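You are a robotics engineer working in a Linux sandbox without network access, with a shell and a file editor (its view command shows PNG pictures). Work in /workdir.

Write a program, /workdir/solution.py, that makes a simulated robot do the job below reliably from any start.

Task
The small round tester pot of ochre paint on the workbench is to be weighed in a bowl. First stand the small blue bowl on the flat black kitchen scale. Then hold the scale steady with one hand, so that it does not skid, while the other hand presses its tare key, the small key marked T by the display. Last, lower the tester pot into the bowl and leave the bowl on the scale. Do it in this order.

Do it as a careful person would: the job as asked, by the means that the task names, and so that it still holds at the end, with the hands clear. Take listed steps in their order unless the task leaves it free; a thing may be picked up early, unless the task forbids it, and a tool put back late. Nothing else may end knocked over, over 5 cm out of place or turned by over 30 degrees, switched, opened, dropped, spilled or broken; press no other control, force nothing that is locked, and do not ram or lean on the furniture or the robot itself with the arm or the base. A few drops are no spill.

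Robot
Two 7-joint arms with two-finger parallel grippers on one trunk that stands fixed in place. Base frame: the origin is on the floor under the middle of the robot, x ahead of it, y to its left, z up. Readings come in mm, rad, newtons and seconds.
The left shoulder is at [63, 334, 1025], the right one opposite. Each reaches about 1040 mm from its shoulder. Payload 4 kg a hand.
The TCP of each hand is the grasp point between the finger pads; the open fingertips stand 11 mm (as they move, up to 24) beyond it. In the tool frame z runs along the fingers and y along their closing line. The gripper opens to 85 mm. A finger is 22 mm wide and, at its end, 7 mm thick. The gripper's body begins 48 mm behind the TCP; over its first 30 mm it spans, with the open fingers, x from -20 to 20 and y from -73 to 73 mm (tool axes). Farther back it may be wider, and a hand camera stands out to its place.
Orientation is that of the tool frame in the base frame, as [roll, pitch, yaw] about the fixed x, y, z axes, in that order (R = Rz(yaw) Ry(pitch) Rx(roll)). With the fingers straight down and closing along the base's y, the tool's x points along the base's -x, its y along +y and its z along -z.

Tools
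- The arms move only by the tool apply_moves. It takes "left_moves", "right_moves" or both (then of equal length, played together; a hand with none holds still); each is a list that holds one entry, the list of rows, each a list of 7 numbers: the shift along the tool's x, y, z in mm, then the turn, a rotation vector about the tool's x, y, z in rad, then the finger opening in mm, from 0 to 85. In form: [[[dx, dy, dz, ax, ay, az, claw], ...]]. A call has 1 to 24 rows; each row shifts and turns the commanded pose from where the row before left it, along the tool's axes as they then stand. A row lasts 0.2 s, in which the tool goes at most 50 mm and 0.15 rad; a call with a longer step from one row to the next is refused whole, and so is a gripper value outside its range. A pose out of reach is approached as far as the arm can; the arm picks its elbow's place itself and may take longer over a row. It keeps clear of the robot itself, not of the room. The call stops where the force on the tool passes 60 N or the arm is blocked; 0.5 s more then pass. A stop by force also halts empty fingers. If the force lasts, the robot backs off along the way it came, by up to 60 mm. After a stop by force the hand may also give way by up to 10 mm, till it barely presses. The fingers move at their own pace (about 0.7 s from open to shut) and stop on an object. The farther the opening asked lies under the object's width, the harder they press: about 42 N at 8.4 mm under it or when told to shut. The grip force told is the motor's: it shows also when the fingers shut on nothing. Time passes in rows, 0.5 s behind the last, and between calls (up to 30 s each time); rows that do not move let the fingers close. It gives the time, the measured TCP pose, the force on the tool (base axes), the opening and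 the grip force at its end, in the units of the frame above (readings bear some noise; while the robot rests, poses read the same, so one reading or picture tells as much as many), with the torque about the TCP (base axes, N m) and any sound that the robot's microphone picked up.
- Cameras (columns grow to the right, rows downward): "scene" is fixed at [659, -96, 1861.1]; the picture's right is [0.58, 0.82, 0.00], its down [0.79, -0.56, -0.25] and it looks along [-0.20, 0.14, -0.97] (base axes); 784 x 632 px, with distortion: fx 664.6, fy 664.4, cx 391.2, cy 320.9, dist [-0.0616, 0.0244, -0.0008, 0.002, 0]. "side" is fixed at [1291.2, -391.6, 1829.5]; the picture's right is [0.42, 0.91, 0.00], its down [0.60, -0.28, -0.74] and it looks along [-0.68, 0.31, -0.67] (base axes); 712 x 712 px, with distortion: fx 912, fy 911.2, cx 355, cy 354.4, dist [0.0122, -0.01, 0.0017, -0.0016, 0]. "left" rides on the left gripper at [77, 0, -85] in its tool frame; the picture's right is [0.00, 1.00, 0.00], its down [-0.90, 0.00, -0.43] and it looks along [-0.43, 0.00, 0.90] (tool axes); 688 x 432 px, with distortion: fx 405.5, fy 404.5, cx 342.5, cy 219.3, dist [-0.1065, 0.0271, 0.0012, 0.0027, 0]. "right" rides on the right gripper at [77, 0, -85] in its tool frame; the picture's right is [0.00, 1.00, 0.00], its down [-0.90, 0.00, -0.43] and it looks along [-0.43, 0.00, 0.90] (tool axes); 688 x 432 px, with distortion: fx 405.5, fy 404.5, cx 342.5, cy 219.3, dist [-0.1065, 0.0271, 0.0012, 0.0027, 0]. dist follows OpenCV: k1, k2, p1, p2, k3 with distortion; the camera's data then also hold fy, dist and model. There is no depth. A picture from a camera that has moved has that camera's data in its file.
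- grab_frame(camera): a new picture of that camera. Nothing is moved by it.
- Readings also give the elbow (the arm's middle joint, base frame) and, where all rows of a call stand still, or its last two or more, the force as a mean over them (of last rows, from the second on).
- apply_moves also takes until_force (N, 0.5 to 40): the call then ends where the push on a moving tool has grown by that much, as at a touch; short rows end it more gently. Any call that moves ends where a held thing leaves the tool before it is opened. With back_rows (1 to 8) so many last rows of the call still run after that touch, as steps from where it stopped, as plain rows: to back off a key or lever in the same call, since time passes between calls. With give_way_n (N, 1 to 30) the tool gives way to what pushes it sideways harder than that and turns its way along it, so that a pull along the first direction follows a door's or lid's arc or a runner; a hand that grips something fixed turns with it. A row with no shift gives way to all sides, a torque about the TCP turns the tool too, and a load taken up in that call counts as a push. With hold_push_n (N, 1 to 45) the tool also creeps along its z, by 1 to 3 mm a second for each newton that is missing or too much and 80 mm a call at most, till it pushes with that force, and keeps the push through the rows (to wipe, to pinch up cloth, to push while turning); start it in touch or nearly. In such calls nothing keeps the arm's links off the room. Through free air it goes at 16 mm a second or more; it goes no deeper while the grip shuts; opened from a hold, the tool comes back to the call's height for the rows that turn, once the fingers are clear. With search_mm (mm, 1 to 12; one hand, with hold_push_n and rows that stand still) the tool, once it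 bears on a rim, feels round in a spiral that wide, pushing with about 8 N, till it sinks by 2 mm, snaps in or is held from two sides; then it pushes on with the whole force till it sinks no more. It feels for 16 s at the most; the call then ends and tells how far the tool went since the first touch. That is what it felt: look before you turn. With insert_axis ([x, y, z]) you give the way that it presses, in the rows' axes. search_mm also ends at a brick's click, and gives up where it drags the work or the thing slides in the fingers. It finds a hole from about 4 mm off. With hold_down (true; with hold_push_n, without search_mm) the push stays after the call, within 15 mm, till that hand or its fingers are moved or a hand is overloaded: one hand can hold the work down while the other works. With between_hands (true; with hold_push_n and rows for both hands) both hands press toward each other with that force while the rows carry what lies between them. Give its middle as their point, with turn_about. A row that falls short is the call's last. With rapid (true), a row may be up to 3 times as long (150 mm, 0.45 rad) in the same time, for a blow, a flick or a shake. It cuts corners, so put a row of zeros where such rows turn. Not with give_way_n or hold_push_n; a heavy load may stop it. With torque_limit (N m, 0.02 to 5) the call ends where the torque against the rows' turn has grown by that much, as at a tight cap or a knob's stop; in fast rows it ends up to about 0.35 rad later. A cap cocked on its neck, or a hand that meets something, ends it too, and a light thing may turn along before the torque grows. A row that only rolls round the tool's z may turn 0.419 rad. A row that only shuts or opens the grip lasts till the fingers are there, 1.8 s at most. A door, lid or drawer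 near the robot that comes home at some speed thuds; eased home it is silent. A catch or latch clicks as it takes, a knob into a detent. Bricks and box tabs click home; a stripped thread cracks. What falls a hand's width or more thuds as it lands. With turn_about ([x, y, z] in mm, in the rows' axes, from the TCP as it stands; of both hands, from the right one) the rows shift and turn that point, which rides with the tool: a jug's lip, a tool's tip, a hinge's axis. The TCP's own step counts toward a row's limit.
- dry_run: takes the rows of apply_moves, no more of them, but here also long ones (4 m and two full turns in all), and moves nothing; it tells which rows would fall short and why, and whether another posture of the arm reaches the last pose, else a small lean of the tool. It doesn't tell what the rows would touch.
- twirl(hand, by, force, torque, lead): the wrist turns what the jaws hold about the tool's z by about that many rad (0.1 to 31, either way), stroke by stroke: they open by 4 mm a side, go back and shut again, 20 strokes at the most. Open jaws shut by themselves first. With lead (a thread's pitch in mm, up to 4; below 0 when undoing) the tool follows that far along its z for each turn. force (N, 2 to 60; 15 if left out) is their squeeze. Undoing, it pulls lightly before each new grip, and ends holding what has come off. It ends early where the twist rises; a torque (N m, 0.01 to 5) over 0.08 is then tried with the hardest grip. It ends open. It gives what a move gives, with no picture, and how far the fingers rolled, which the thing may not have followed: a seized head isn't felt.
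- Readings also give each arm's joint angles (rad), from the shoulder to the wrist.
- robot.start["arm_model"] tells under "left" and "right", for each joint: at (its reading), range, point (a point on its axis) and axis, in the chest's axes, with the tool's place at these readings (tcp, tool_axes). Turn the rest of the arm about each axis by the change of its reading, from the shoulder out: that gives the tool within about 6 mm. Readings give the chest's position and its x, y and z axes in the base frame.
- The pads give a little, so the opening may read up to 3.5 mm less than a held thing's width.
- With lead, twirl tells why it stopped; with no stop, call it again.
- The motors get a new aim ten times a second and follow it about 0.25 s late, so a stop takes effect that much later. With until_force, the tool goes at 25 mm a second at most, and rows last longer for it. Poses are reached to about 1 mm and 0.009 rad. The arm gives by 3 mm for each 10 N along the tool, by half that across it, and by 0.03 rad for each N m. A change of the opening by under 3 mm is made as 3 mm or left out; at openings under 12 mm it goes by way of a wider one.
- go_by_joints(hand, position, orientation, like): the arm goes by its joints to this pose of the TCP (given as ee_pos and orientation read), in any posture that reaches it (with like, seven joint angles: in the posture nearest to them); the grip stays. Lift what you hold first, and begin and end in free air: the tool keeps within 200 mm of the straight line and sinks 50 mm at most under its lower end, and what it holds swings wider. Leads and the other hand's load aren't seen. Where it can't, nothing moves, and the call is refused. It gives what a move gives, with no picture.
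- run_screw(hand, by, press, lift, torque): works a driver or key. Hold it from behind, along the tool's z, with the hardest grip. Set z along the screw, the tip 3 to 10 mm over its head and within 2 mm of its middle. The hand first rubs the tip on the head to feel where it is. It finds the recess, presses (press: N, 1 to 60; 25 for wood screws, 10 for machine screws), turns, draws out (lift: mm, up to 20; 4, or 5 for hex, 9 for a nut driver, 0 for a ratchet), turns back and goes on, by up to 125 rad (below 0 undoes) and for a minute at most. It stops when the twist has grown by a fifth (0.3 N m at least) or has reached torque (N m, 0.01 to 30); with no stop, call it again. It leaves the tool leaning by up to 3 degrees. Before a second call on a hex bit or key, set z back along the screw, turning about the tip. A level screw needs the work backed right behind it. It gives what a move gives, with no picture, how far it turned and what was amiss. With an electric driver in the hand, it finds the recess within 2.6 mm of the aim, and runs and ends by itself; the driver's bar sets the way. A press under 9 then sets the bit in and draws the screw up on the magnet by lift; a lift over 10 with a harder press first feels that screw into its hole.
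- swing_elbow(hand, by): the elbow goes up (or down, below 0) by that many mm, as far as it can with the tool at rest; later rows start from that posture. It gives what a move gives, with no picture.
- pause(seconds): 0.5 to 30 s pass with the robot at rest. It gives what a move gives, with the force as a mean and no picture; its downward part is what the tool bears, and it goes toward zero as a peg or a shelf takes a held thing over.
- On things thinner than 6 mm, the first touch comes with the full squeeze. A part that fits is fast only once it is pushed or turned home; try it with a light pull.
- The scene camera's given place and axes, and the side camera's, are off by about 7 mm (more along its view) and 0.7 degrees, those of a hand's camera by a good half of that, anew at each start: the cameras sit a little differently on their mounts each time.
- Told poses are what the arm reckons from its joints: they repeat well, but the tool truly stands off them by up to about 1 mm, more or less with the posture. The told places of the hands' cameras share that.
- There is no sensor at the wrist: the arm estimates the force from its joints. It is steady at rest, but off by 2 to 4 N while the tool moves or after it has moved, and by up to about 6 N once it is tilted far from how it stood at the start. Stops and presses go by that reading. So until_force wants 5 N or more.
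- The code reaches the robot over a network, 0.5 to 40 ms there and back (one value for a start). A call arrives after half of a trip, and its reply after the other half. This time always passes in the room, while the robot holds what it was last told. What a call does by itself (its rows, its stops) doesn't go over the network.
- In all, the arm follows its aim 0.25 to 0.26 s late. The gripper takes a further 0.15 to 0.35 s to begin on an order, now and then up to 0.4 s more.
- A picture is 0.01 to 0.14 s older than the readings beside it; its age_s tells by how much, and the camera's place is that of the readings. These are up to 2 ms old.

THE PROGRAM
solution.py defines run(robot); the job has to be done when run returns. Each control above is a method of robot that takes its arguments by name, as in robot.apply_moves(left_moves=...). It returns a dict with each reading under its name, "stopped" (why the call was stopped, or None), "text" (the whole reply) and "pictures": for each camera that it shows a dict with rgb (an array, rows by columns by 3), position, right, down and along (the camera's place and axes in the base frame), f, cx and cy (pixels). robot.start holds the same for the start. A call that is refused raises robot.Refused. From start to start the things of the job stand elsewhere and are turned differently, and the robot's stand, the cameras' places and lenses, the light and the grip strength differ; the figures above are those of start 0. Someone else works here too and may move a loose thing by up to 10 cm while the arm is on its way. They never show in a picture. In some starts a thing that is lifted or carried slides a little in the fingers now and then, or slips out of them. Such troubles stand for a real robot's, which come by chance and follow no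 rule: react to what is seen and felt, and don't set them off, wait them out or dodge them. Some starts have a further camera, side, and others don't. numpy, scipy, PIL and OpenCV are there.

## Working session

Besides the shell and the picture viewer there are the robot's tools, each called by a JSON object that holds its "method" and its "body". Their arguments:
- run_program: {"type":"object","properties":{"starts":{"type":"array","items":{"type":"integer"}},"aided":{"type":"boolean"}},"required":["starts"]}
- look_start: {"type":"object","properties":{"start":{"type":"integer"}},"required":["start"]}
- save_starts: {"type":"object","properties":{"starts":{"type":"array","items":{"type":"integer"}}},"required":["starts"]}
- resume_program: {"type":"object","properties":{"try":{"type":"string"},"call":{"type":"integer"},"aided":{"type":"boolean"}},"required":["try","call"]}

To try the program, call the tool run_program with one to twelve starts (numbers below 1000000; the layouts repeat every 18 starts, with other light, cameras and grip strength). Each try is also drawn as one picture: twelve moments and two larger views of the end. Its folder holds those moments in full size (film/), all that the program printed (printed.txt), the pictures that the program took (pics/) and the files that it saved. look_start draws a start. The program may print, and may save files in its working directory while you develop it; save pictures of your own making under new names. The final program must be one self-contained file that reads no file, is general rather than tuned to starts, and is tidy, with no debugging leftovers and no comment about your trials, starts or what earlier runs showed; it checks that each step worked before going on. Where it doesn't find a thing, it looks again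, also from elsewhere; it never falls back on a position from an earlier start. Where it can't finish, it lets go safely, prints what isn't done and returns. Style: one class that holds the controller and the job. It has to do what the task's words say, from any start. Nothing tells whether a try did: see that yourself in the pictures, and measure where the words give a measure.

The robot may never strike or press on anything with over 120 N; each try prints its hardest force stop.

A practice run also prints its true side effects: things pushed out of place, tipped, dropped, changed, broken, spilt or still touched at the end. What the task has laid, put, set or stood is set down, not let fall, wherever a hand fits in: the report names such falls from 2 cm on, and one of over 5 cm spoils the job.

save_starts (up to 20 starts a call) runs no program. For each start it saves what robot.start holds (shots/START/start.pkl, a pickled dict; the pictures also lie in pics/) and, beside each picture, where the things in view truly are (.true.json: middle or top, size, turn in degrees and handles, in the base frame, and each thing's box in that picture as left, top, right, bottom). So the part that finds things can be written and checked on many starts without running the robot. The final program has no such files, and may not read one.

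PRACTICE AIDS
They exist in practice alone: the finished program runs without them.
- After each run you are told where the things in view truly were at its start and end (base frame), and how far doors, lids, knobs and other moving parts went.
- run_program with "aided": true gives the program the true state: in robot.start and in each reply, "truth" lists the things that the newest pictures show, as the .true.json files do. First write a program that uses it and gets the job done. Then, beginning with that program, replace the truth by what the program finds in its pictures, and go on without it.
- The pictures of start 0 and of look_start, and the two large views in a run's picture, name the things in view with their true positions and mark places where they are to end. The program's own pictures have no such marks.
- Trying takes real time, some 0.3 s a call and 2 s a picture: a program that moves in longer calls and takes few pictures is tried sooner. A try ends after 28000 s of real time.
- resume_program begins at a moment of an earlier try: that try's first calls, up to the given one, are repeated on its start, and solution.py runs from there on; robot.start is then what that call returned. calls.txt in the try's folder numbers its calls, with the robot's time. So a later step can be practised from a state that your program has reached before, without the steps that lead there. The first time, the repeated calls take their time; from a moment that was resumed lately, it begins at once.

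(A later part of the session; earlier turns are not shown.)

View /tmp/m0.png

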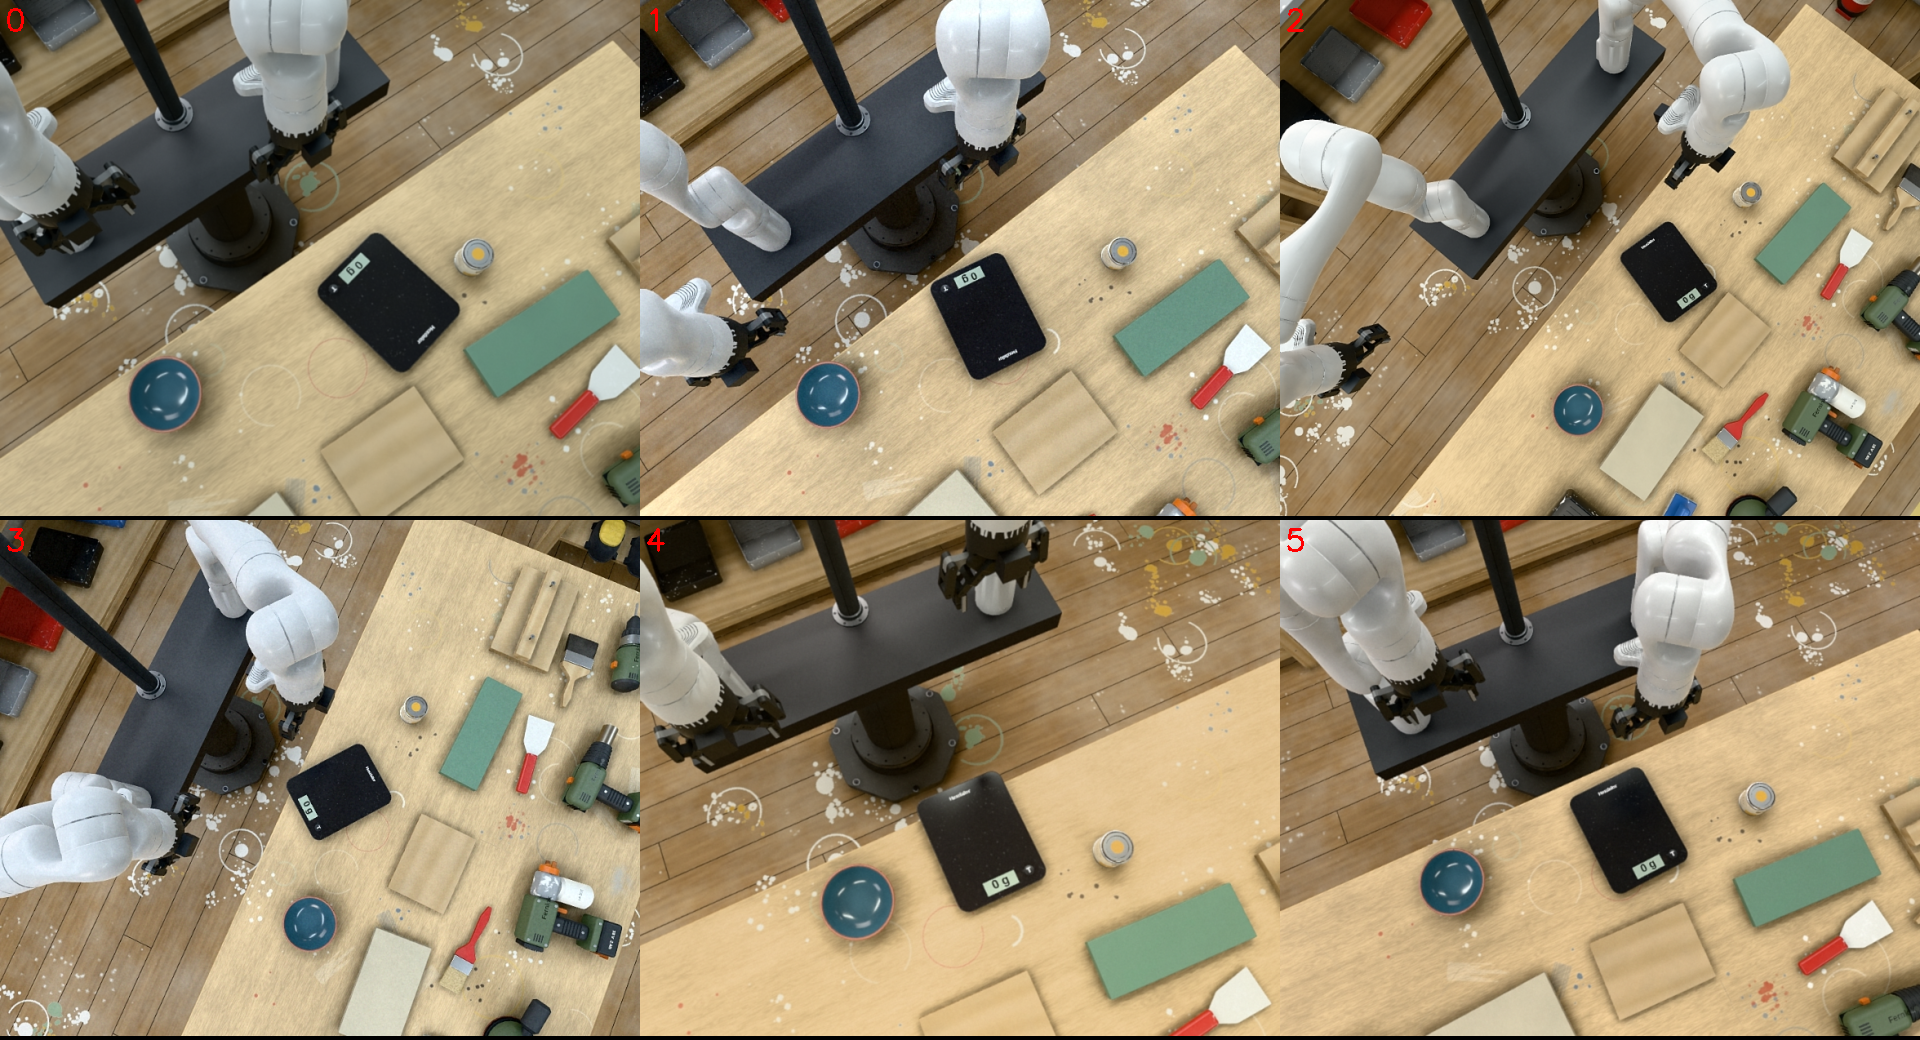

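View /tmp/m1.png

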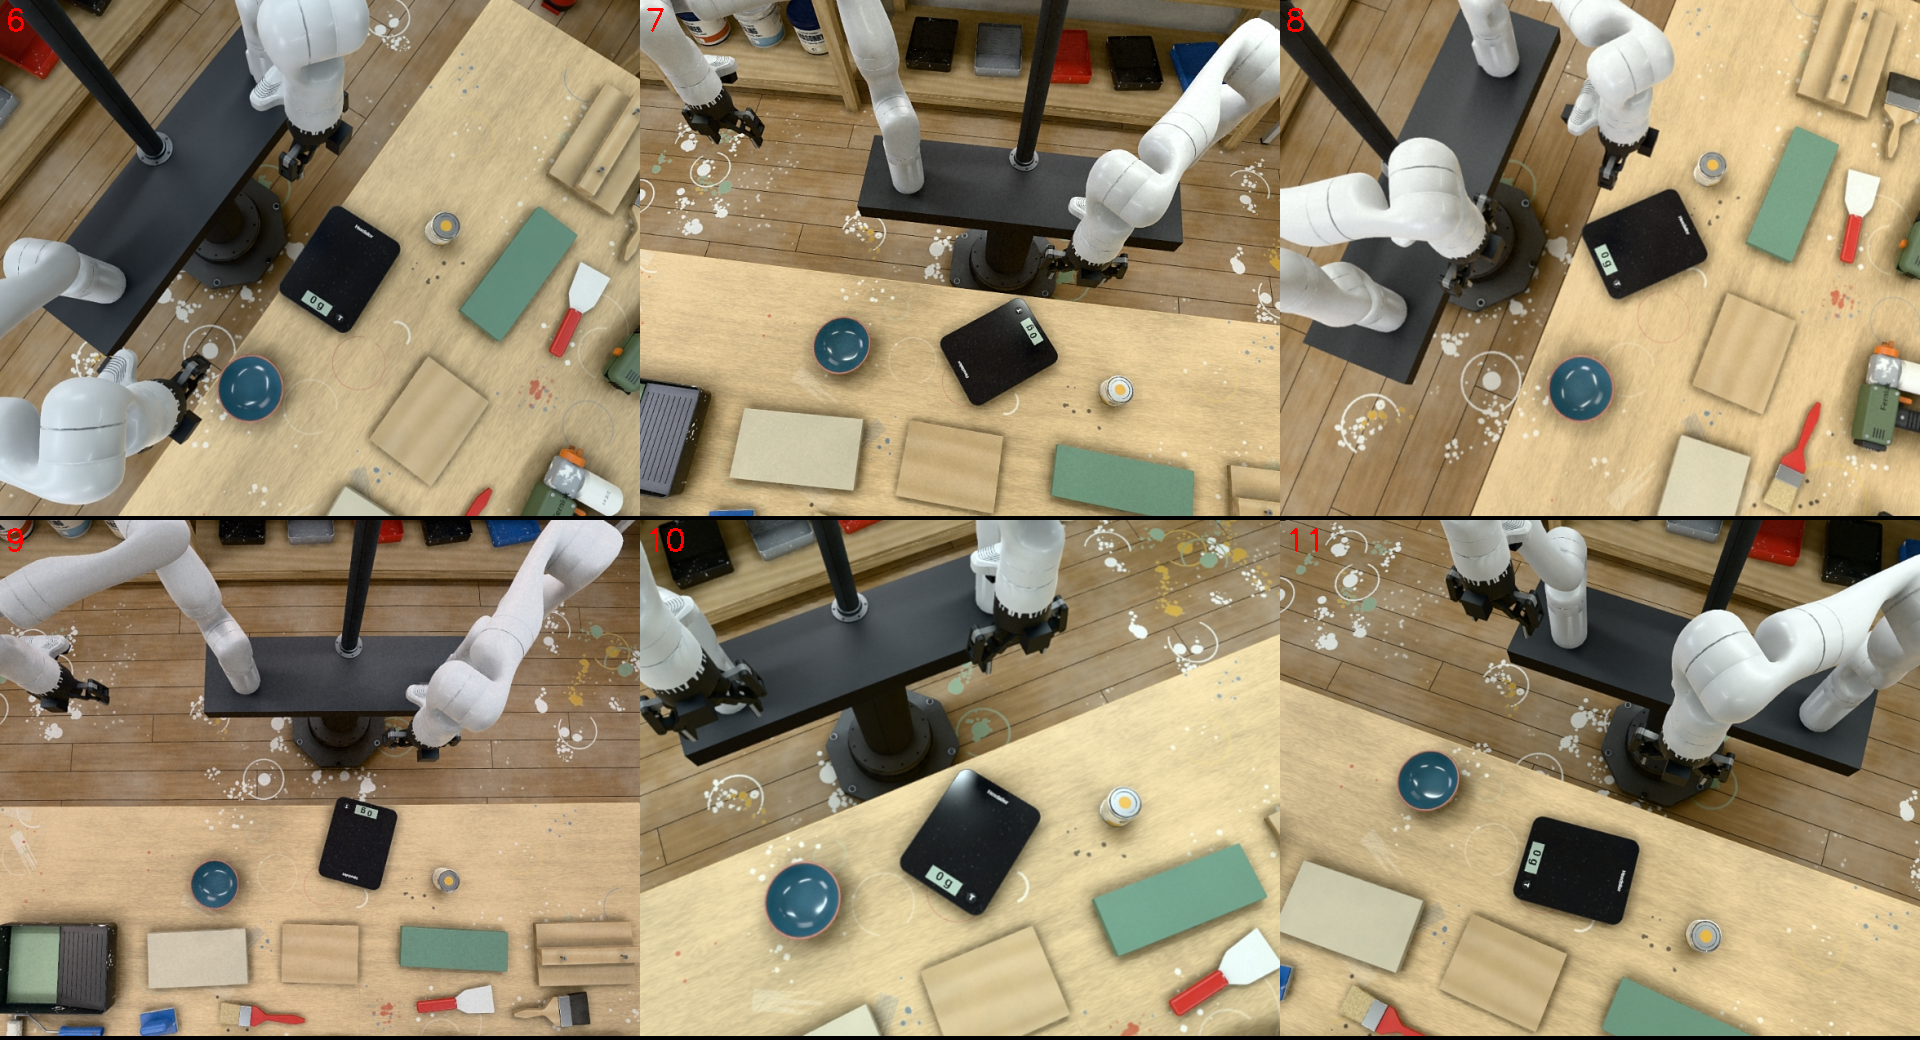

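View /tmp/m2.png

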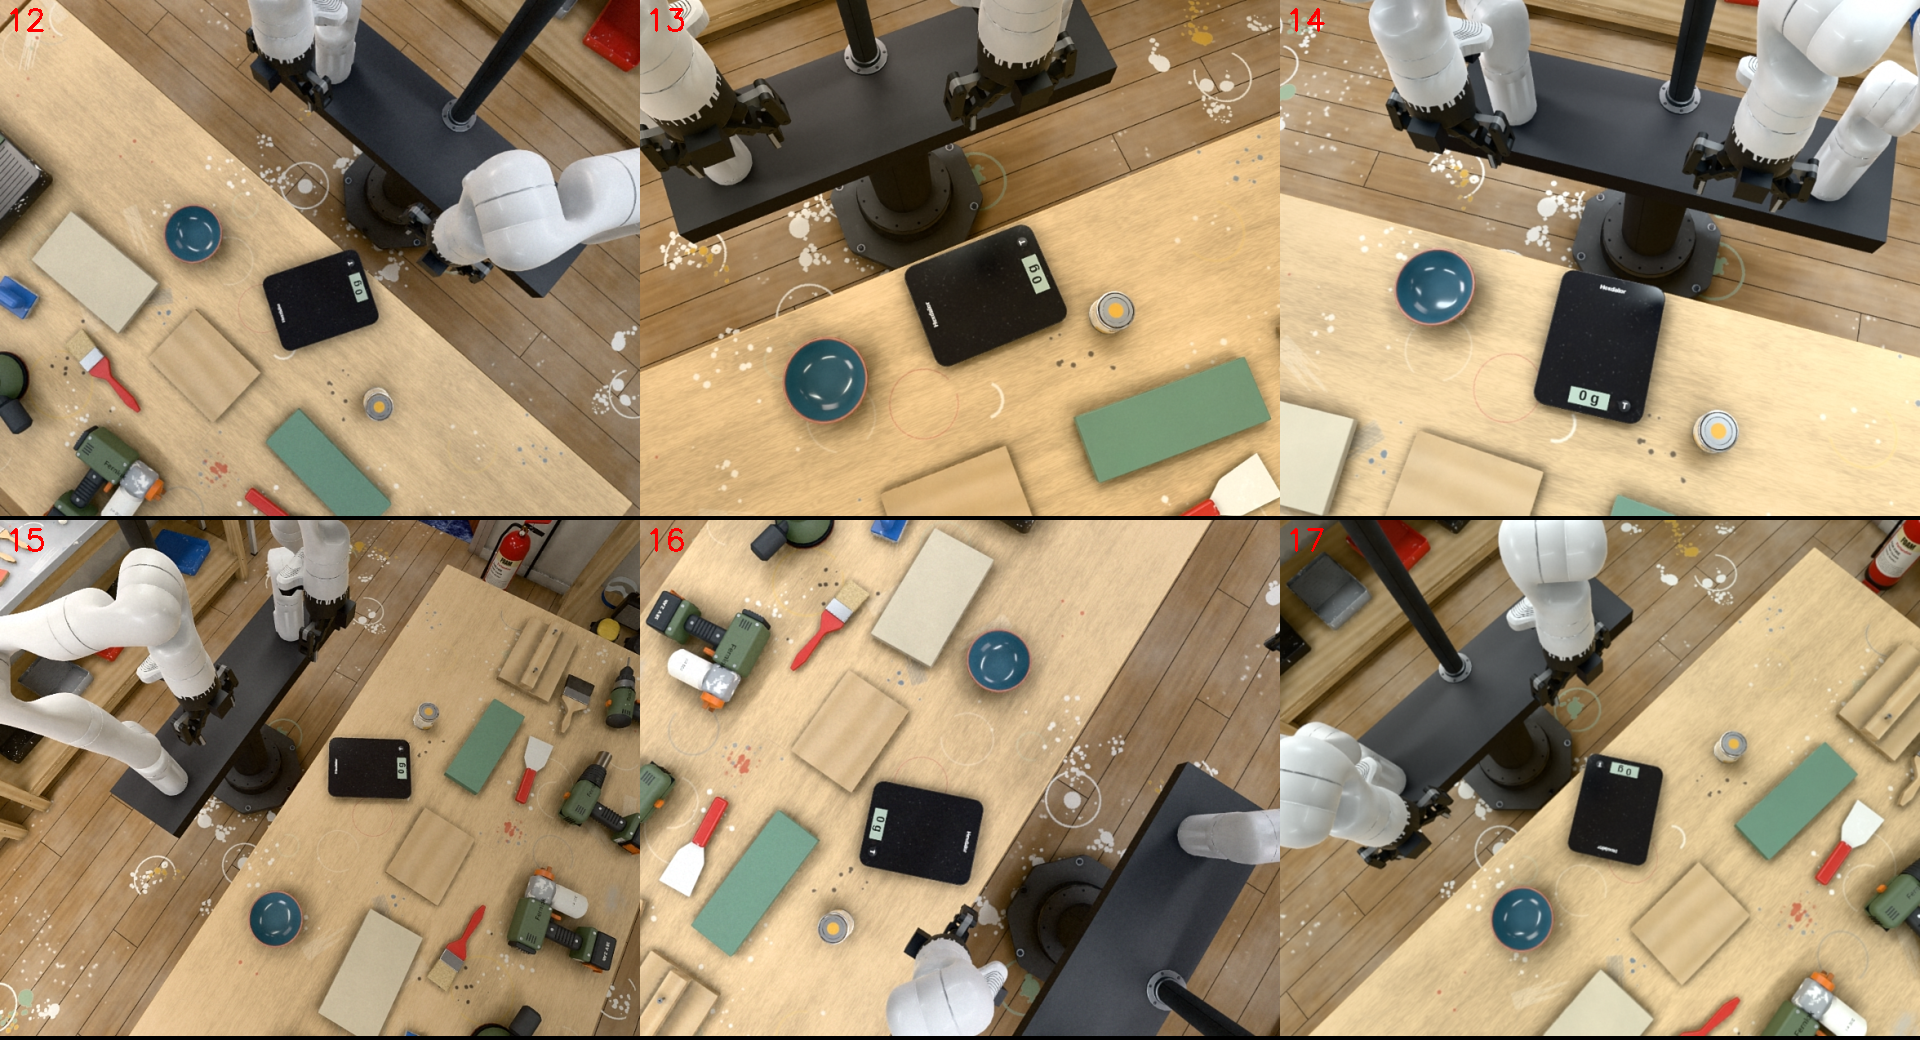

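```bash
cd /workdir; python3 -c "
import json,glob,numpy as np
for i in range(18):
    T={}
    for f in glob.glob(f'shots/{i}/pics/*.true.json'):
        for t in json.load(open(f))['things']: T[t['name']]=t
    print(i)
    for n,t in T.items():
        print('   ',n,t.get('centre',t.get('top')),t.get('size'),t.get('yaw'),t.get('foot_top_z'),t.get('handles',''),t.get('shut_open',''))
"
```

```text
0
    small bowl [501.0, -308.0, 902.0] [128.0, 125.0, 44.0] -179.0 [880.0, 924.0]  
    kitchen scale pan [609.0, 110.0, 898.0] [146.0, 140.0] -80.0 None  
    kitchen scale [591.0, 107.0, 889.0] [170.0, 220.0, 18.0] -80.0 [880.0, 898.0]  
    kitchen scale tare button [516.0, 38.0, 899.0] None None None [[516.0, 38.0, 901.0]] [0.0, 2.0]
    tester pot [620.0, 280.0, 907.0] [56.0, 56.0, 55.0] 90.0 [880.0, 935.0]  
    tin lid [620.0, 280.0, 937.0] [52.0, 52.0, 4.0] 90.0 [935.0, 939.0]  
1
    small bowl [476.0, -402.0, 902.0] [128.0, 125.0, 44.0] -97.0 [880.0, 924.0]  
    kitchen scale pan [566.0, -63.0, 898.0] [146.0, 140.0] -103.0 None  
    kitchen scale [548.0, -59.0, 889.0] [170.0, 220.0, 18.0] -103.0 [880.0, 898.0]  
    kitchen scale tare button [452.0, -93.0, 899.0] None None None [[452.0, -93.0, 901.0]] [0.0, 2.0]
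    tester pot [620.0, 230.0, 907.0] [56.0, 56.0, 55.0] 90.0 [880.0, 935.0]  
    tin lid [620.0, 230.0, 937.0] [52.0, 52.0, 4.0] 90.0 [935.0, 939.0]  
2
    small bowl [622.0, -519.0, 902.0] [128.0, 125.0, 44.0] -3.0 [880.0, 924.0]  
    kitchen scale pan [568.0, -100.0, 898.0] [146.0, 140.0] 75.0 None  
    kitchen scale [585.0, -105.0, 889.0] [170.0, 220.0, 18.0] 75.0 [880.0, 898.0]  
    kitchen scale tare button [682.0, -74.0, 899.0] None None None [[682.0, -74.0, 901.0]] [0.0, 2.0]
    tester pot [620.0, 180.0, 907.0] [56.0, 56.0, 55.0] 90.0 [880.0, 935.0]  
    tin lid [620.0, 180.0, 937.0] [52.0, 52.0, 4.0] 90.0 [935.0, 939.0]  
3
    small bowl [643.0, -396.0, 902.0] [128.0, 125.0, 44.0] -12.0 [880.0, 924.0]  
    kitchen scale pan [591.0, -67.0, 898.0] [146.0, 140.0] -38.0 None  
    kitchen scale [580.0, -81.0, 889.0] [170.0, 220.0, 18.0] -38.0 [880.0, 898.0]  
    kitchen scale tare button [570.0, -182.0, 899.0] None None None [[570.0, -182.0, 901.0]] [0.0, 2.0]
    tester pot [670.0, 180.0, 907.0] [56.0, 56.0, 55.0] 90.0 [880.0, 935.0]  
    tin lid [670.0, 180.0, 937.0] [52.0, 52.0, 4.0] 90.0 [935.0, 939.0]  
4
    small bowl [615.0, -212.0, 902.0] [128.0, 125.0, 44.0] 113.0 [880.0, 924.0]  
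    kitchen scale pan [584.0, 27.0, 898.0] [146.0, 140.0] 89.0 None  
    kitchen scale [602.0, 27.0, 889.0] [170.0, 220.0, 18.0] 89.0 [880.0, 898.0]  
    kitchen scale tare button [689.0, 81.0, 899.0] None None None [[689.0, 81.0, 901.0]] [0.0, 2.0]
    tester pot [720.0, 230.0, 907.0] [56.0, 56.0, 55.0] 90.0 [880.0, 935.0]  
5
    small bowl [517.0, -338.0, 902.0] [128.0, 125.0, 44.0] -114.0 [880.0, 924.0]  
    kitchen scale pan [544.0, 17.0, 898.0] [146.0, 140.0] 92.0 None  
    kitchen scale [562.0, 18.0, 889.0] [170.0, 220.0, 18.0] 92.0 [880.0, 898.0]  
    kitchen scale tare button [646.0, 76.0, 899.0] None None None [[646.0, 76.0, 901.0]] [0.0, 2.0]
    tester pot [620.0, 280.0, 907.0] [56.0, 56.0, 55.0] 90.0 [880.0, 935.0]  
    tin lid [620.0, 280.0, 937.0] [52.0, 52.0, 4.0] 90.0 [935.0, 939.0]  
6
    small bowl [489.0, -297.0, 902.0] [128.0, 125.0, 44.0] 131.0 [880.0, 924.0]  
    kitchen scale pan [494.0, 14.0, 898.0] [146.0, 140.0] 2.0 None  
    kitchen scale [495.0, -4.0, 889.0] [170.0, 220.0, 18.0] 2.0 [880.0, 898.0]  
    kitchen scale tare button [553.0, -88.0, 899.0] None None None [[553.0, -88.0, 901.0]] [0.0, 2.0]
    tester pot [620.0, 180.0, 907.0] [56.0, 56.0, 55.0] 90.0 [880.0, 935.0]  
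    tin lid [620.0, 180.0, 937.0] [52.0, 52.0, 4.0] 90.0 [935.0, 939.0]  
7
    small bowl [598.0, -367.0, 902.0] [128.0, 125.0, 44.0] -104.0 [880.0, 924.0]  
    kitchen scale pan [570.0, -40.0, 898.0] [146.0, 140.0] -144.0 None  
    kitchen scale [559.0, -26.0, 889.0] [170.0, 220.0, 18.0] -144.0 [880.0, 898.0]  
    kitchen scale tare button [464.0, 11.0, 899.0] None None None [[464.0, 11.0, 901.0]] [0.0, 2.0]
    tester pot [620.0, 230.0, 907.0] [56.0, 56.0, 55.0] 90.0 [880.0, 935.0]  
    tin lid [620.0, 230.0, 937.0] [52.0, 52.0, 4.0] 90.0 [935.0, 939.0]  
    painted skirting piece [800.0, 250.0, 891.0] [280.0, 100.0, 22.0] 86.0 [880.0, 902.0]  
8
    small bowl [531.0, -331.0, 902.0] [128.0, 125.0, 44.0] -87.0 [880.0, 924.0]  
    kitchen scale pan [559.0, 0.0, 898.0] [146.0, 140.0] -45.0 None  
    kitchen scale [546.0, -13.0, 889.0] [170.0, 220.0, 18.0] -45.0 [880.0, 898.0]  
    kitchen scale tare button [524.0, -113.0, 899.0] None None None [[524.0, -113.0, 901.0]] [0.0, 2.0]
    tester pot [620.0, 180.0, 907.0] [56.0, 56.0, 55.0] 90.0 [880.0, 935.0]  
    tin lid [620.0, 180.0, 937.0] [52.0, 52.0, 4.0] 90.0 [935.0, 939.0]  
9
    small bowl [676.0, -371.0, 902.0] [128.0, 125.0, 44.0] -127.0 [880.0, 924.0]  
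    kitchen scale pan [589.0, -1.0, 898.0] [146.0, 140.0] -106.0 None  
    kitchen scale [572.0, 4.0, 889.0] [170.0, 220.0, 18.0] -106.0 [880.0, 898.0]  
    kitchen scale tare button [474.0, -26.0, 899.0] None None None [[474.0, -26.0, 901.0]] [0.0, 2.0]
    tester pot [670.0, 230.0, 907.0] [56.0, 56.0, 55.0] 90.0 [880.0, 935.0]  
    tin lid [670.0, 230.0, 937.0] [52.0, 52.0, 4.0] 90.0 [935.0, 939.0]  
10
    small bowl [603.0, -280.0, 902.0] [128.0, 125.0, 44.0] -8.0 [880.0, 924.0]  
    kitchen scale pan [604.0, 33.0, 898.0] [146.0, 140.0] 34.0 None  
    kitchen scale [614.0, 18.0, 889.0] [170.0, 220.0, 18.0] 34.0 [880.0, 898.0]  
    kitchen scale tare button [708.0, -23.0, 899.0] None None None [[708.0, -23.0, 901.0]] [0.0, 2.0]
    tester pot [670.0, 280.0, 907.0] [56.0, 56.0, 55.0] 90.0 [880.0, 935.0]  
    tin lid [670.0, 280.0, 937.0] [52.0, 52.0, 4.0] 90.0 [935.0, 939.0]  
11
    small bowl [573.0, -428.0, 902.0] [128.0, 125.0, 44.0] 51.0 [880.0, 924.0]  
    kitchen scale pan [631.0, -69.0, 898.0] [146.0, 140.0] 5.0 None  
    kitchen scale [633.0, -87.0, 889.0] [170.0, 220.0, 18.0] 5.0 [880.0, 898.0]  
    kitchen scale tare button [696.0, -167.0, 899.0] None None None [[696.0, -167.0, 901.0]] [0.0, 2.0]
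    tester pot [670.0, 180.0, 907.0] [56.0, 56.0, 55.0] 90.0 [880.0, 935.0]  
    tin lid [670.0, 180.0, 937.0] [52.0, 52.0, 4.0] 90.0 [935.0, 939.0]  
12
    small bowl [610.0, -253.0, 902.0] [128.0, 125.0, 44.0] -111.0 [880.0, 924.0]  
    kitchen scale pan [551.0, 36.0, 898.0] [146.0, 140.0] -120.0 None  
    kitchen scale [535.0, 45.0, 889.0] [170.0, 220.0, 18.0] -120.0 [880.0, 898.0]  
    kitchen scale tare button [433.0, 41.0, 899.0] None None None [[433.0, 41.0, 901.0]] [0.0, 2.0]
    tester pot [620.0, 280.0, 907.0] [56.0, 56.0, 55.0] 90.0 [880.0, 935.0]  
    tin lid [620.0, 280.0, 937.0] [52.0, 52.0, 4.0] 90.0 [935.0, 939.0]  
13
    small bowl [548.0, -259.0, 902.0] [128.0, 125.0, 44.0] -80.0 [880.0, 924.0]  
    kitchen scale pan [515.0, -4.0, 898.0] [146.0, 140.0] 179.0 None  
    kitchen scale [515.0, 14.0, 889.0] [170.0, 220.0, 18.0] 179.0 [880.0, 898.0]  
    kitchen scale tare button [461.0, 101.0, 899.0] None None None [[461.0, 101.0, 901.0]] [0.0, 2.0]
    tester pot [620.0, 180.0, 907.0] [56.0, 56.0, 55.0] 90.0 [880.0, 935.0]  
    tin lid [620.0, 180.0, 937.0] [52.0, 52.0, 4.0] 90.0 [935.0, 939.0]  
14
    small bowl [519.0, -290.0, 902.0] [128.0, 125.0, 44.0] 165.0 [880.0, 924.0]  
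    kitchen scale pan [515.0, -17.0, 898.0] [146.0, 140.0] 93.0 None  
    kitchen scale [533.0, -16.0, 889.0] [170.0, 220.0, 18.0] 93.0 [880.0, 898.0]  
    kitchen scale tare button [616.0, 43.0, 899.0] None None None [[616.0, 43.0, 901.0]] [0.0, 2.0]
    tester pot [620.0, 180.0, 907.0] [56.0, 56.0, 55.0] 90.0 [880.0, 935.0]  
    tin lid [620.0, 180.0, 937.0] [52.0, 52.0, 4.0] 90.0 [935.0, 939.0]  
15
    small bowl [565.0, -483.0, 902.0] [128.0, 125.0, 44.0] -156.0 [880.0, 924.0]  
    kitchen scale pan [545.0, -39.0, 898.0] [146.0, 140.0] 120.0 None  
    kitchen scale [561.0, -30.0, 889.0] [170.0, 220.0, 18.0] 120.0 [880.0, 898.0]  
    kitchen scale tare button [608.0, 61.0, 899.0] None None None [[608.0, 61.0, 901.0]] [0.0, 2.0]
    tester pot [620.0, 180.0, 907.0] [56.0, 56.0, 55.0] 90.0 [880.0, 935.0]  
    tin lid [620.0, 180.0, 937.0] [52.0, 52.0, 4.0] 90.0 [935.0, 939.0]  
16
    small bowl [633.0, -372.0, 902.0] [128.0, 125.0, 44.0] 73.0 [880.0, 924.0]  
    kitchen scale pan [562.0, -13.0, 898.0] [146.0, 140.0] 111.0 None  
    kitchen scale [579.0, -7.0, 889.0] [170.0, 220.0, 18.0] 111.0 [880.0, 898.0]  
    kitchen scale tare button [639.0, 75.0, 899.0] None None None [[639.0, 75.0, 901.0]] [0.0, 2.0]
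    tester pot [620.0, 230.0, 907.0] [56.0, 56.0, 55.0] 90.0 [880.0, 935.0]  
    tin lid [620.0, 230.0, 937.0] [52.0, 52.0, 4.0] 90.0 [935.0, 939.0]  
    painted skirting piece [800.0, 250.0, 891.0] [280.0, 100.0, 22.0] 86.0 [880.0, 902.0]  
17
    small bowl [563.0, -285.0, 902.0] [128.0, 125.0, 44.0] -95.0 [880.0, 924.0]  
    kitchen scale pan [546.0, -4.0, 898.0] [146.0, 140.0] -148.0 None  
    kitchen scale [536.0, 11.0, 889.0] [170.0, 220.0, 18.0] -148.0 [880.0, 898.0]  
    kitchen scale tare button [443.0, 54.0, 899.0] None None None [[443.0, 54.0, 901.0]] [0.0, 2.0]
    tester pot [620.0, 280.0, 907.0] [56.0, 56.0, 55.0] 90.0 [880.0, 935.0]  
    tin lid [620.0, 280.0, 937.0] [52.0, 52.0, 4.0] 90.0 [935.0, 939.0]  
```

```bash
mkdir -p /workdir/dev; cd /workdir; cat > dev/base.py <<'EOF'
import pickle
import numpy as np
from scipy.spatial.transform import Rotation as Rot

def down(az, tilt=0.0, tilt_az=0.0):
    R = np.array([[np.cos(az), np.sin(az), 0], [np.sin(az), -np.cos(az), 0], [0, 0, -1.0]])
    ax = np.array([-np.sin(tilt_az), np.cos(tilt_az), 0])
    return Rot.from_rotvec(ax * tilt).as_matrix() @ R

class B:
    def __init__(s, robot):
        s.r = robot; s.last = robot.start; s.claw = {'left': 85.0, 'right': 85.0}; s.log = []
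        s.T = {}
        s.note(robot.start)
    def note(s, rep):
        for t in rep.get('truth', []) or []:
            s.T[t['name']] = t
    def pose(s, h):
        return np.array(s.last[h + '_ee_pos'], float), Rot.from_euler('xyz', s.last[h + '_orientation']).as_matrix()
    def rows(s, h, p, R, claw, step=40, astep=0.14, n=None):
        p0, R0 = s.pose(h)
        rv = Rot.from_matrix(R0.T @ R).as_rotvec()
        n = n or max(1, int(np.ceil(max(np.linalg.norm(p - p0) / step, np.linalg.norm(rv) / astep))))
        out = []; Rc = R0
        for i in range(n):
            out.append([*map(float, Rc.T @ (p - p0) / n), *map(float, rv / n), float(claw)])
            Rc = Rc @ Rot.from_rotvec(rv / n).as_matrix()
        return out
    def go(s, h, p, R=None, claw=None, step=40, quiet=False, **kw):
        p = np.array(p, float)
        R = s.pose(h)[1] if R is None else R
        if claw is not None: s.claw[h] = claw
        rows = s.rows(h, p, R, s.claw[h], step)
        for i in range(0, len(rows), 24):
            s.last = s.r.apply_moves(**{h + '_moves': [rows[i:i + 24]]}, **kw)
            s.note(s.last)
            if s.last['stopped']: break
        p1, R1 = s.pose(h)
        if not quiet:
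            print(h, 'go', p.round(1), 'err', (p1 - p).round(1), np.degrees(Rot.from_matrix(R.T @ R1).as_rotvec()).round(2), 'F', s.last[h + '_wrist_force'], 'w', s.last[h + '_gripper_width'], s.last[h + '_grasp_force'], 'stop', s.last['stopped'], 'pics', list(s.last.get('pictures', {})), 't', s.last['time'], 'q', s.last[h + '_joint angles'])
        return s.last
    def pic(s, c, tag=''):
        rep = s.r.grab_frame(camera=c)
        s.note(rep)
        s.log.append(dict(cam=c, tag=tag, pic=rep['pictures'][c], truth=dict(s.T), read={k: v for k, v in s.last.items() if k not in ('pictures',)}))
        return rep
    def save(s):
        pickle.dump(s.log, open('log.pkl', 'wb'))
EOF
cat dev/base.py > solution.py; cat >> solution.py <<'EOF'

def run(robot):
    b = B(robot)
    print(robot.start.get('truth'))
    sc = np.array(b.T['kitchen scale']['centre'], float); bo = np.array(b.T['small bowl']['centre'], float); po = np.array(b.T['tester pot']['centre'], float)
    r = b.go('left', [sc[0], sc[1], 1050], down(np.pi))
    print(r['text']); print(list(r))
    r = b.pic('left'); print(r['text'], list(r))
    b.go('left', [sc[0], sc[1], 1050], down(-np.pi/2)); b.pic('left'); b.pic('side')
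    b.go('left', [sc[0], sc[1], 1050], down(0)); b.pic('left'); b.pic('side')
    b.go('left', [po[0], po[1], 1020], down(-np.pi/2)); b.pic('left')
    b.go('right', [bo[0], bo[1], 1020], down(np.pi/2 + 0.5)); b.pic('right')
    # low view of the bowl's side
    b.go('right', [bo[0], bo[1] + 170, 1000], down(np.pi/2, 0.6, np.pi/2)); b.pic('right'); b.pic('side')
    b.go('right', [bo[0], bo[1] + 170, 950], down(np.pi/2, 0.9, np.pi/2)); b.pic('right'); b.pic('side')
    b.save()
EOF
```

```text
(no output)
```

{"method": "run_program", "body": {"starts": [0], "aided": true}}

```text
start 0: the program ran to its end; ended at 18 s after 18 calls; force stops 0; side effects: none; picture: runs/002_start0/film.png
truly, at the start (base frame, mm): small bowl middle [501.0, -308.0, 902.0], turned -179.0 degrees; kitchen scale pan top [609.0, 110.0, 898.0], turned -80.0 degrees; kitchen scale middle [591.0, 107.0, 889.0], turned -80.0 degrees; kitchen scale tare button middle [516.0, 38.0, 899.0], slid to -0.0 (shut 0.0, open 2.0); tester pot middle [620.0, 280.0, 907.0], turned 90.0 degrees; tin lid middle [620.0, 280.0, 937.0], turned 90.0 degrees
truly, at the end (base frame, mm): small bowl middle [501.0, -308.0, 902.0], turned -179.0 degrees; kitchen scale pan top [609.0, 110.0, 898.0], turned -80.0 degrees; kitchen scale middle [591.0, 107.0, 889.0], turned -80.0 degrees; kitchen scale tare button middle [516.0, 38.0, 899.0], slid to -0.0 (shut 0.0, open 2.0); tester pot middle [620.0, 280.0, 907.0], turned 90.0 degrees; tin lid middle [620.0, 280.0, 937.0], turned 90.0 degrees; painted skirting piece middle [800.0, 300.0, 891.0], turned 86.0 degrees; sample board middle [810.0, -50.0, 886.0], turned 88.0 degrees; filler spreader middle [940.0, 300.0, 888.0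], turned 95.0 degrees; filled board middle [820.0, -370.0, 890.0], turned 93.0 degrees; heat gun switch middle [1042.0, 274.0, 910.0], slid to 0.0 (shut 0.0, open 14.0); batten frame middle [820.0, 650.0, 900.0], turned 90.0 degrees
truly, parts that move: kitchen scale tare button slides from 0 (shut) to 2 (open) mm: -0 at the start, -0 to -0 on the way, -0 at the end; heat gun switch slides from 0 (shut) to 14 (open) mm: 0 at the start, 0 to 0 on the way, 0 at the end
]}]
left go [ 591.  107. 1050.] err [ 0.8 -0.2  0.4] [0.09 0.29 0.09] F [-1.2, 0.8, 0.3] w 85.2 0.1 stop None pics [] t 2.0 q [0.387, 0.677, -0.014, 0.871, 0.005, 1.597, 2.744]
time: 2.0
left_ee_pos: [591.8, 106.8, 1050.4]
left_orientation: [-3.14, -0.005, 3.14]
left_wrist_force: [-1.2, 0.8, 0.3]
left_torque: [0.19, -0.13, 0.09]
left_gripper_width: 85.2
left_grasp_force: 0.1
left_joint angles: [0.387, 0.677, -0.014, 0.871, 0.005, 1.597, 2.744]
left_elbow: [306.0, 235.0, 1353.0]
right_ee_pos: [313.4, -207.7, 1200.6]
right_orientation: [-3.141, 0.0, -3.14]
right_wrist_force: [0.1, 0.6, 0.5]
right_torque: [0.03, 0.08, 0.23]
right_gripper_width: 85.2
right_grasp_force: 0.1
right_joint angles: [0.702, -0.07, 0.23, 1.429, 0.017, 1.78, 2.674]
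right_elbow: [42.1, -352.0, 1444.9]
left joints allow a turn about the tool's z of: [0.349, -6.283]
chest position: [-0.0, -0.1, 1024.7]
chest axes: [[1.0, 0.0, 0.0001], [0.0, 1.0, 0.0], [-0.0001, 0.0, 1.0]]
['stopped', 'text', 'time', 'left_ee_pos', 'left_orientation', 'left_wrist_force', 'left_torque', 'left_gripper_width', 'left_grasp_force', 'left_joint angles', 'left_elbow', 'right_ee_pos', 'right_orientation', 'right_wrist_force', 'right_torque', 'right_gripper_width', 'right_grasp_force', 'right_joint angles', 'right_elbow', "left joints allow a turn about the tool's z of", 'chest position', 'chest axes', 'truth', 'pictures']
taken ['stopped', 'text', 'taken', 'truth', 'pictures']
left go [ 591.  107. 1050.] err [-0.8 -0.1  0.3] [-0.03 -0.11 -0.33] F [1.6, -1.9, 1.2] w 85.2 0.1 stop None pics [] t 4.9 q [0.529, 0.674, 0.311, 0.895, -0.19, 1.597, 1.278]
left go [ 591.  107. 1050.] err [ 0.  -0.2 -0.4] [ 0.03  0.29 -0.  ] F [-0.9, -2.3, -0.9] w 85.2 0.0 stop None pics [] t 8.0 q [0.658, 0.702, 0.628, 0.909, -0.389, 1.623, -0.175]
left go [ 620.  280. 1020.] err [ 1.8  0.7 -1. ] [-0.21  0.23  0.47] F [-1.1, -2.0, 0.1] w 85.2 0.1 stop None pics [] t 11.0 q [0.22, 0.646, 0.284, 1.042, -0.175, 1.478, 1.607]
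right go [ 501. -308. 1020.] err [ 0.7 -1.  -0.1] [0.21 0.   0.33] F [0.1, 1.3, 0.0] w 85.2 0.0 stop None pics [] t 13.1 q [0.382, 0.36, 0.48, 1.532, -0.168, 1.293, 2.182]
right go [ 501. -138. 1000.] err [-0.9 -0.1  0.6] [-0.44  0.17 -0.34] F [0.2, 0.9, -0.1] w 85.2 0.1 stop None pics [] t 15.7 q [1.101, 0.799, 0.862, 1.192, -0.016, 1.585, 1.229]
right go [ 501. -138.  950.] err [ 0.   0.3 -0.7] [ 0.03 -0.12  0.28] F [-1.0, 1.3, -0.5] w 85.2 0.0 stop None pics [] t 17.6 q [1.138, 1.04, 0.867, 1.115, 0.08, 1.653, 1.131]
```

```bash
cd /workdir; ls -R runs/002_start0; cat runs/002_start0/calls.txt; head -c 1500 runs/002_start0/printed.txt; cat > dev/mont.py <<'EOF'
import sys,cv2,numpy as np
out=sys.argv[1]; cols=int(sys.argv[2]); W=int(sys.argv[3]); fs=sys.argv[4:]
ims=[]
for f in fs:
    im=cv2.imread(f); s=W/im.shape[1]
    im=cv2.resize(im,None,fx=s,fy=s,interpolation=cv2.INTER_AREA if s<1 else cv2.INTER_CUBIC)
    cv2.putText(im,'/'.join(f.split('/')[-3:]),(3,14),0,0.45,(0,0,255),1)
    ims.append(im)
rows=[]
for i in range(0,len(ims),cols):
    g=ims[i:i+cols]; H=max(x.shape[0] for x in g)
    r=np.zeros((H,W*cols,3),np.uint8)
    for j,x in enumerate(g): r[:x.shape[0],j*W:j*W+x.shape[1]]=x[:,:W]
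    rows.append(r)
cv2.imwrite(out,np.vstack(rows))
EOF
python3 dev/mont.py /tmp/a.png 2 688 $(ls runs/002_start0/pics/*left.png runs/002_start0/pics/*right.png | grep -v 000_);  python3 dev/mont.py /tmp/b.png 2 712 $(ls runs/002_start0/pics/*side.png | grep -v 000_)
```

```text
runs/002_start0:
calls.txt
film
film.png
log.pkl
pics
printed.txt
solution.py

runs/002_start0/film:
00_0s.png
01_0s.png
02_5s.png
03_5s.png
04_5s.png
05_11s.png
06_11s.png
07_18s.png
08_18s.png
09_18s.png
10_18s.png
11_18s.png

runs/002_start0/pics:
000_left.json
000_left.png
000_right.json
000_right.png
000_scene.json
000_scene.png
000_side.json
000_side.png
002_left.json
002_left.png
004_left.json
004_left.png
005_side.json
005_side.png
008_left.json
008_left.png
009_side.json
009_side.png
012_left.json
012_left.png
014_right.json
014_right.png
016_right.json
016_right.png
017_side.json
017_side.png
020_right.json
020_right.png
021_side.json
021_side.png
1 2.0 s apply_moves
2 2.0 s grab_frame
3 4.9 s apply_moves
4 5.0 s grab_frame
5 5.0 s grab_frame
6 8.0 s apply_moves
7 8.0 s grab_frame
8 8.0 s grab_frame
9 11.0 s apply_moves
10 11.0 s grab_frame
11 13.1 s apply_moves
12 13.2 s grab_frame
13 15.7 s apply_moves
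14 15.7 s grab_frame
15 15.7 s grab_frame
16 17.6 s apply_moves
17 17.6 s grab_frame
18 17.7 s grab_frame
[{'name': 'small bowl', 'centre': [501.0, -308.0, 902.0], 'size': [128.0, 125.0, 44.0], 'yaw': -179.0, 'tilt': 0, 'foot_top_z': [880.0, 924.0]}, {'name': 'kitchen scale pan', 'top': [609.0, 110.0, 898.0], 'size': [146.0, 140.0], 'yaw': -80.0}, {'name': 'kitchen scale', 'centre': [591.0, 107.0, 889.0], 'size': [170.0, 220.0, 18.0], 'yaw': -80.0, 'tilt': 0, 'foot_top_z': [880.0, 898.0]}, {'name': 'kitchen scale tare button', 'centre': [516.0, 38.0, 899.0], 'handles': [[516.0, 38.0, 901.0]], 'moves': 'slides', 'axis': [0.0, 0.0, -1.0], 'now': -0.0, 'shut_open': [0.0, 2.0]}, {'name': 'tester pot', 'centre': [620.0, 280.0, 907.0], 'size': [56.0, 56.0, 55.0], 'yaw': 90.0, 'tilt': 0, 'foot_top_z': [880.0, 935.0]}, {'name': 'tin lid', 'centre': [620.0, 280.0, 937.0], 'size': [52.0, 52.0, 4.0], 'yaw': 90.0, 'tilt': 0, 'foot_top_z': [935.0, 939.0]}]
left go [ 591.  107. 1050.] err [ 0.8 -0.2  0.4] [0.09 0.29 0.09] F [-1.2, 0.8, 0.3] w 85.2 0.1 stop None pics [] t 2.0 q [0.387, 0.677, -0.014, 0.871, 0.005, 1.597, 2.744]
time: 2.0
left_ee_pos: [591.8, 106.8, 1050.4]
left_orientation: [-3.14, -0.005, 3.14]
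left_wrist_force: [-1.2, 0.8, 0.3]
left_torque: [0.19, -0.13, 0.09]
left_gripper_width: 85.2
left_grasp_force: 0.1
left_joint angles: [0.387, 0.677, -0.014, 0.871, 0.005, 1.597, 2.744]
left_elbow: [306.0, 235.0, 1353.0]
right_ee_pos: [313.4, -207.7, 1200.6]
right_orientation: [-3.141, 0.0, -3.14]
right_wrist_force: [0.1, 0.6, 0.5]
right_torque: [0.03, 0.08, 0.23]
right_gripper_width: 85
```

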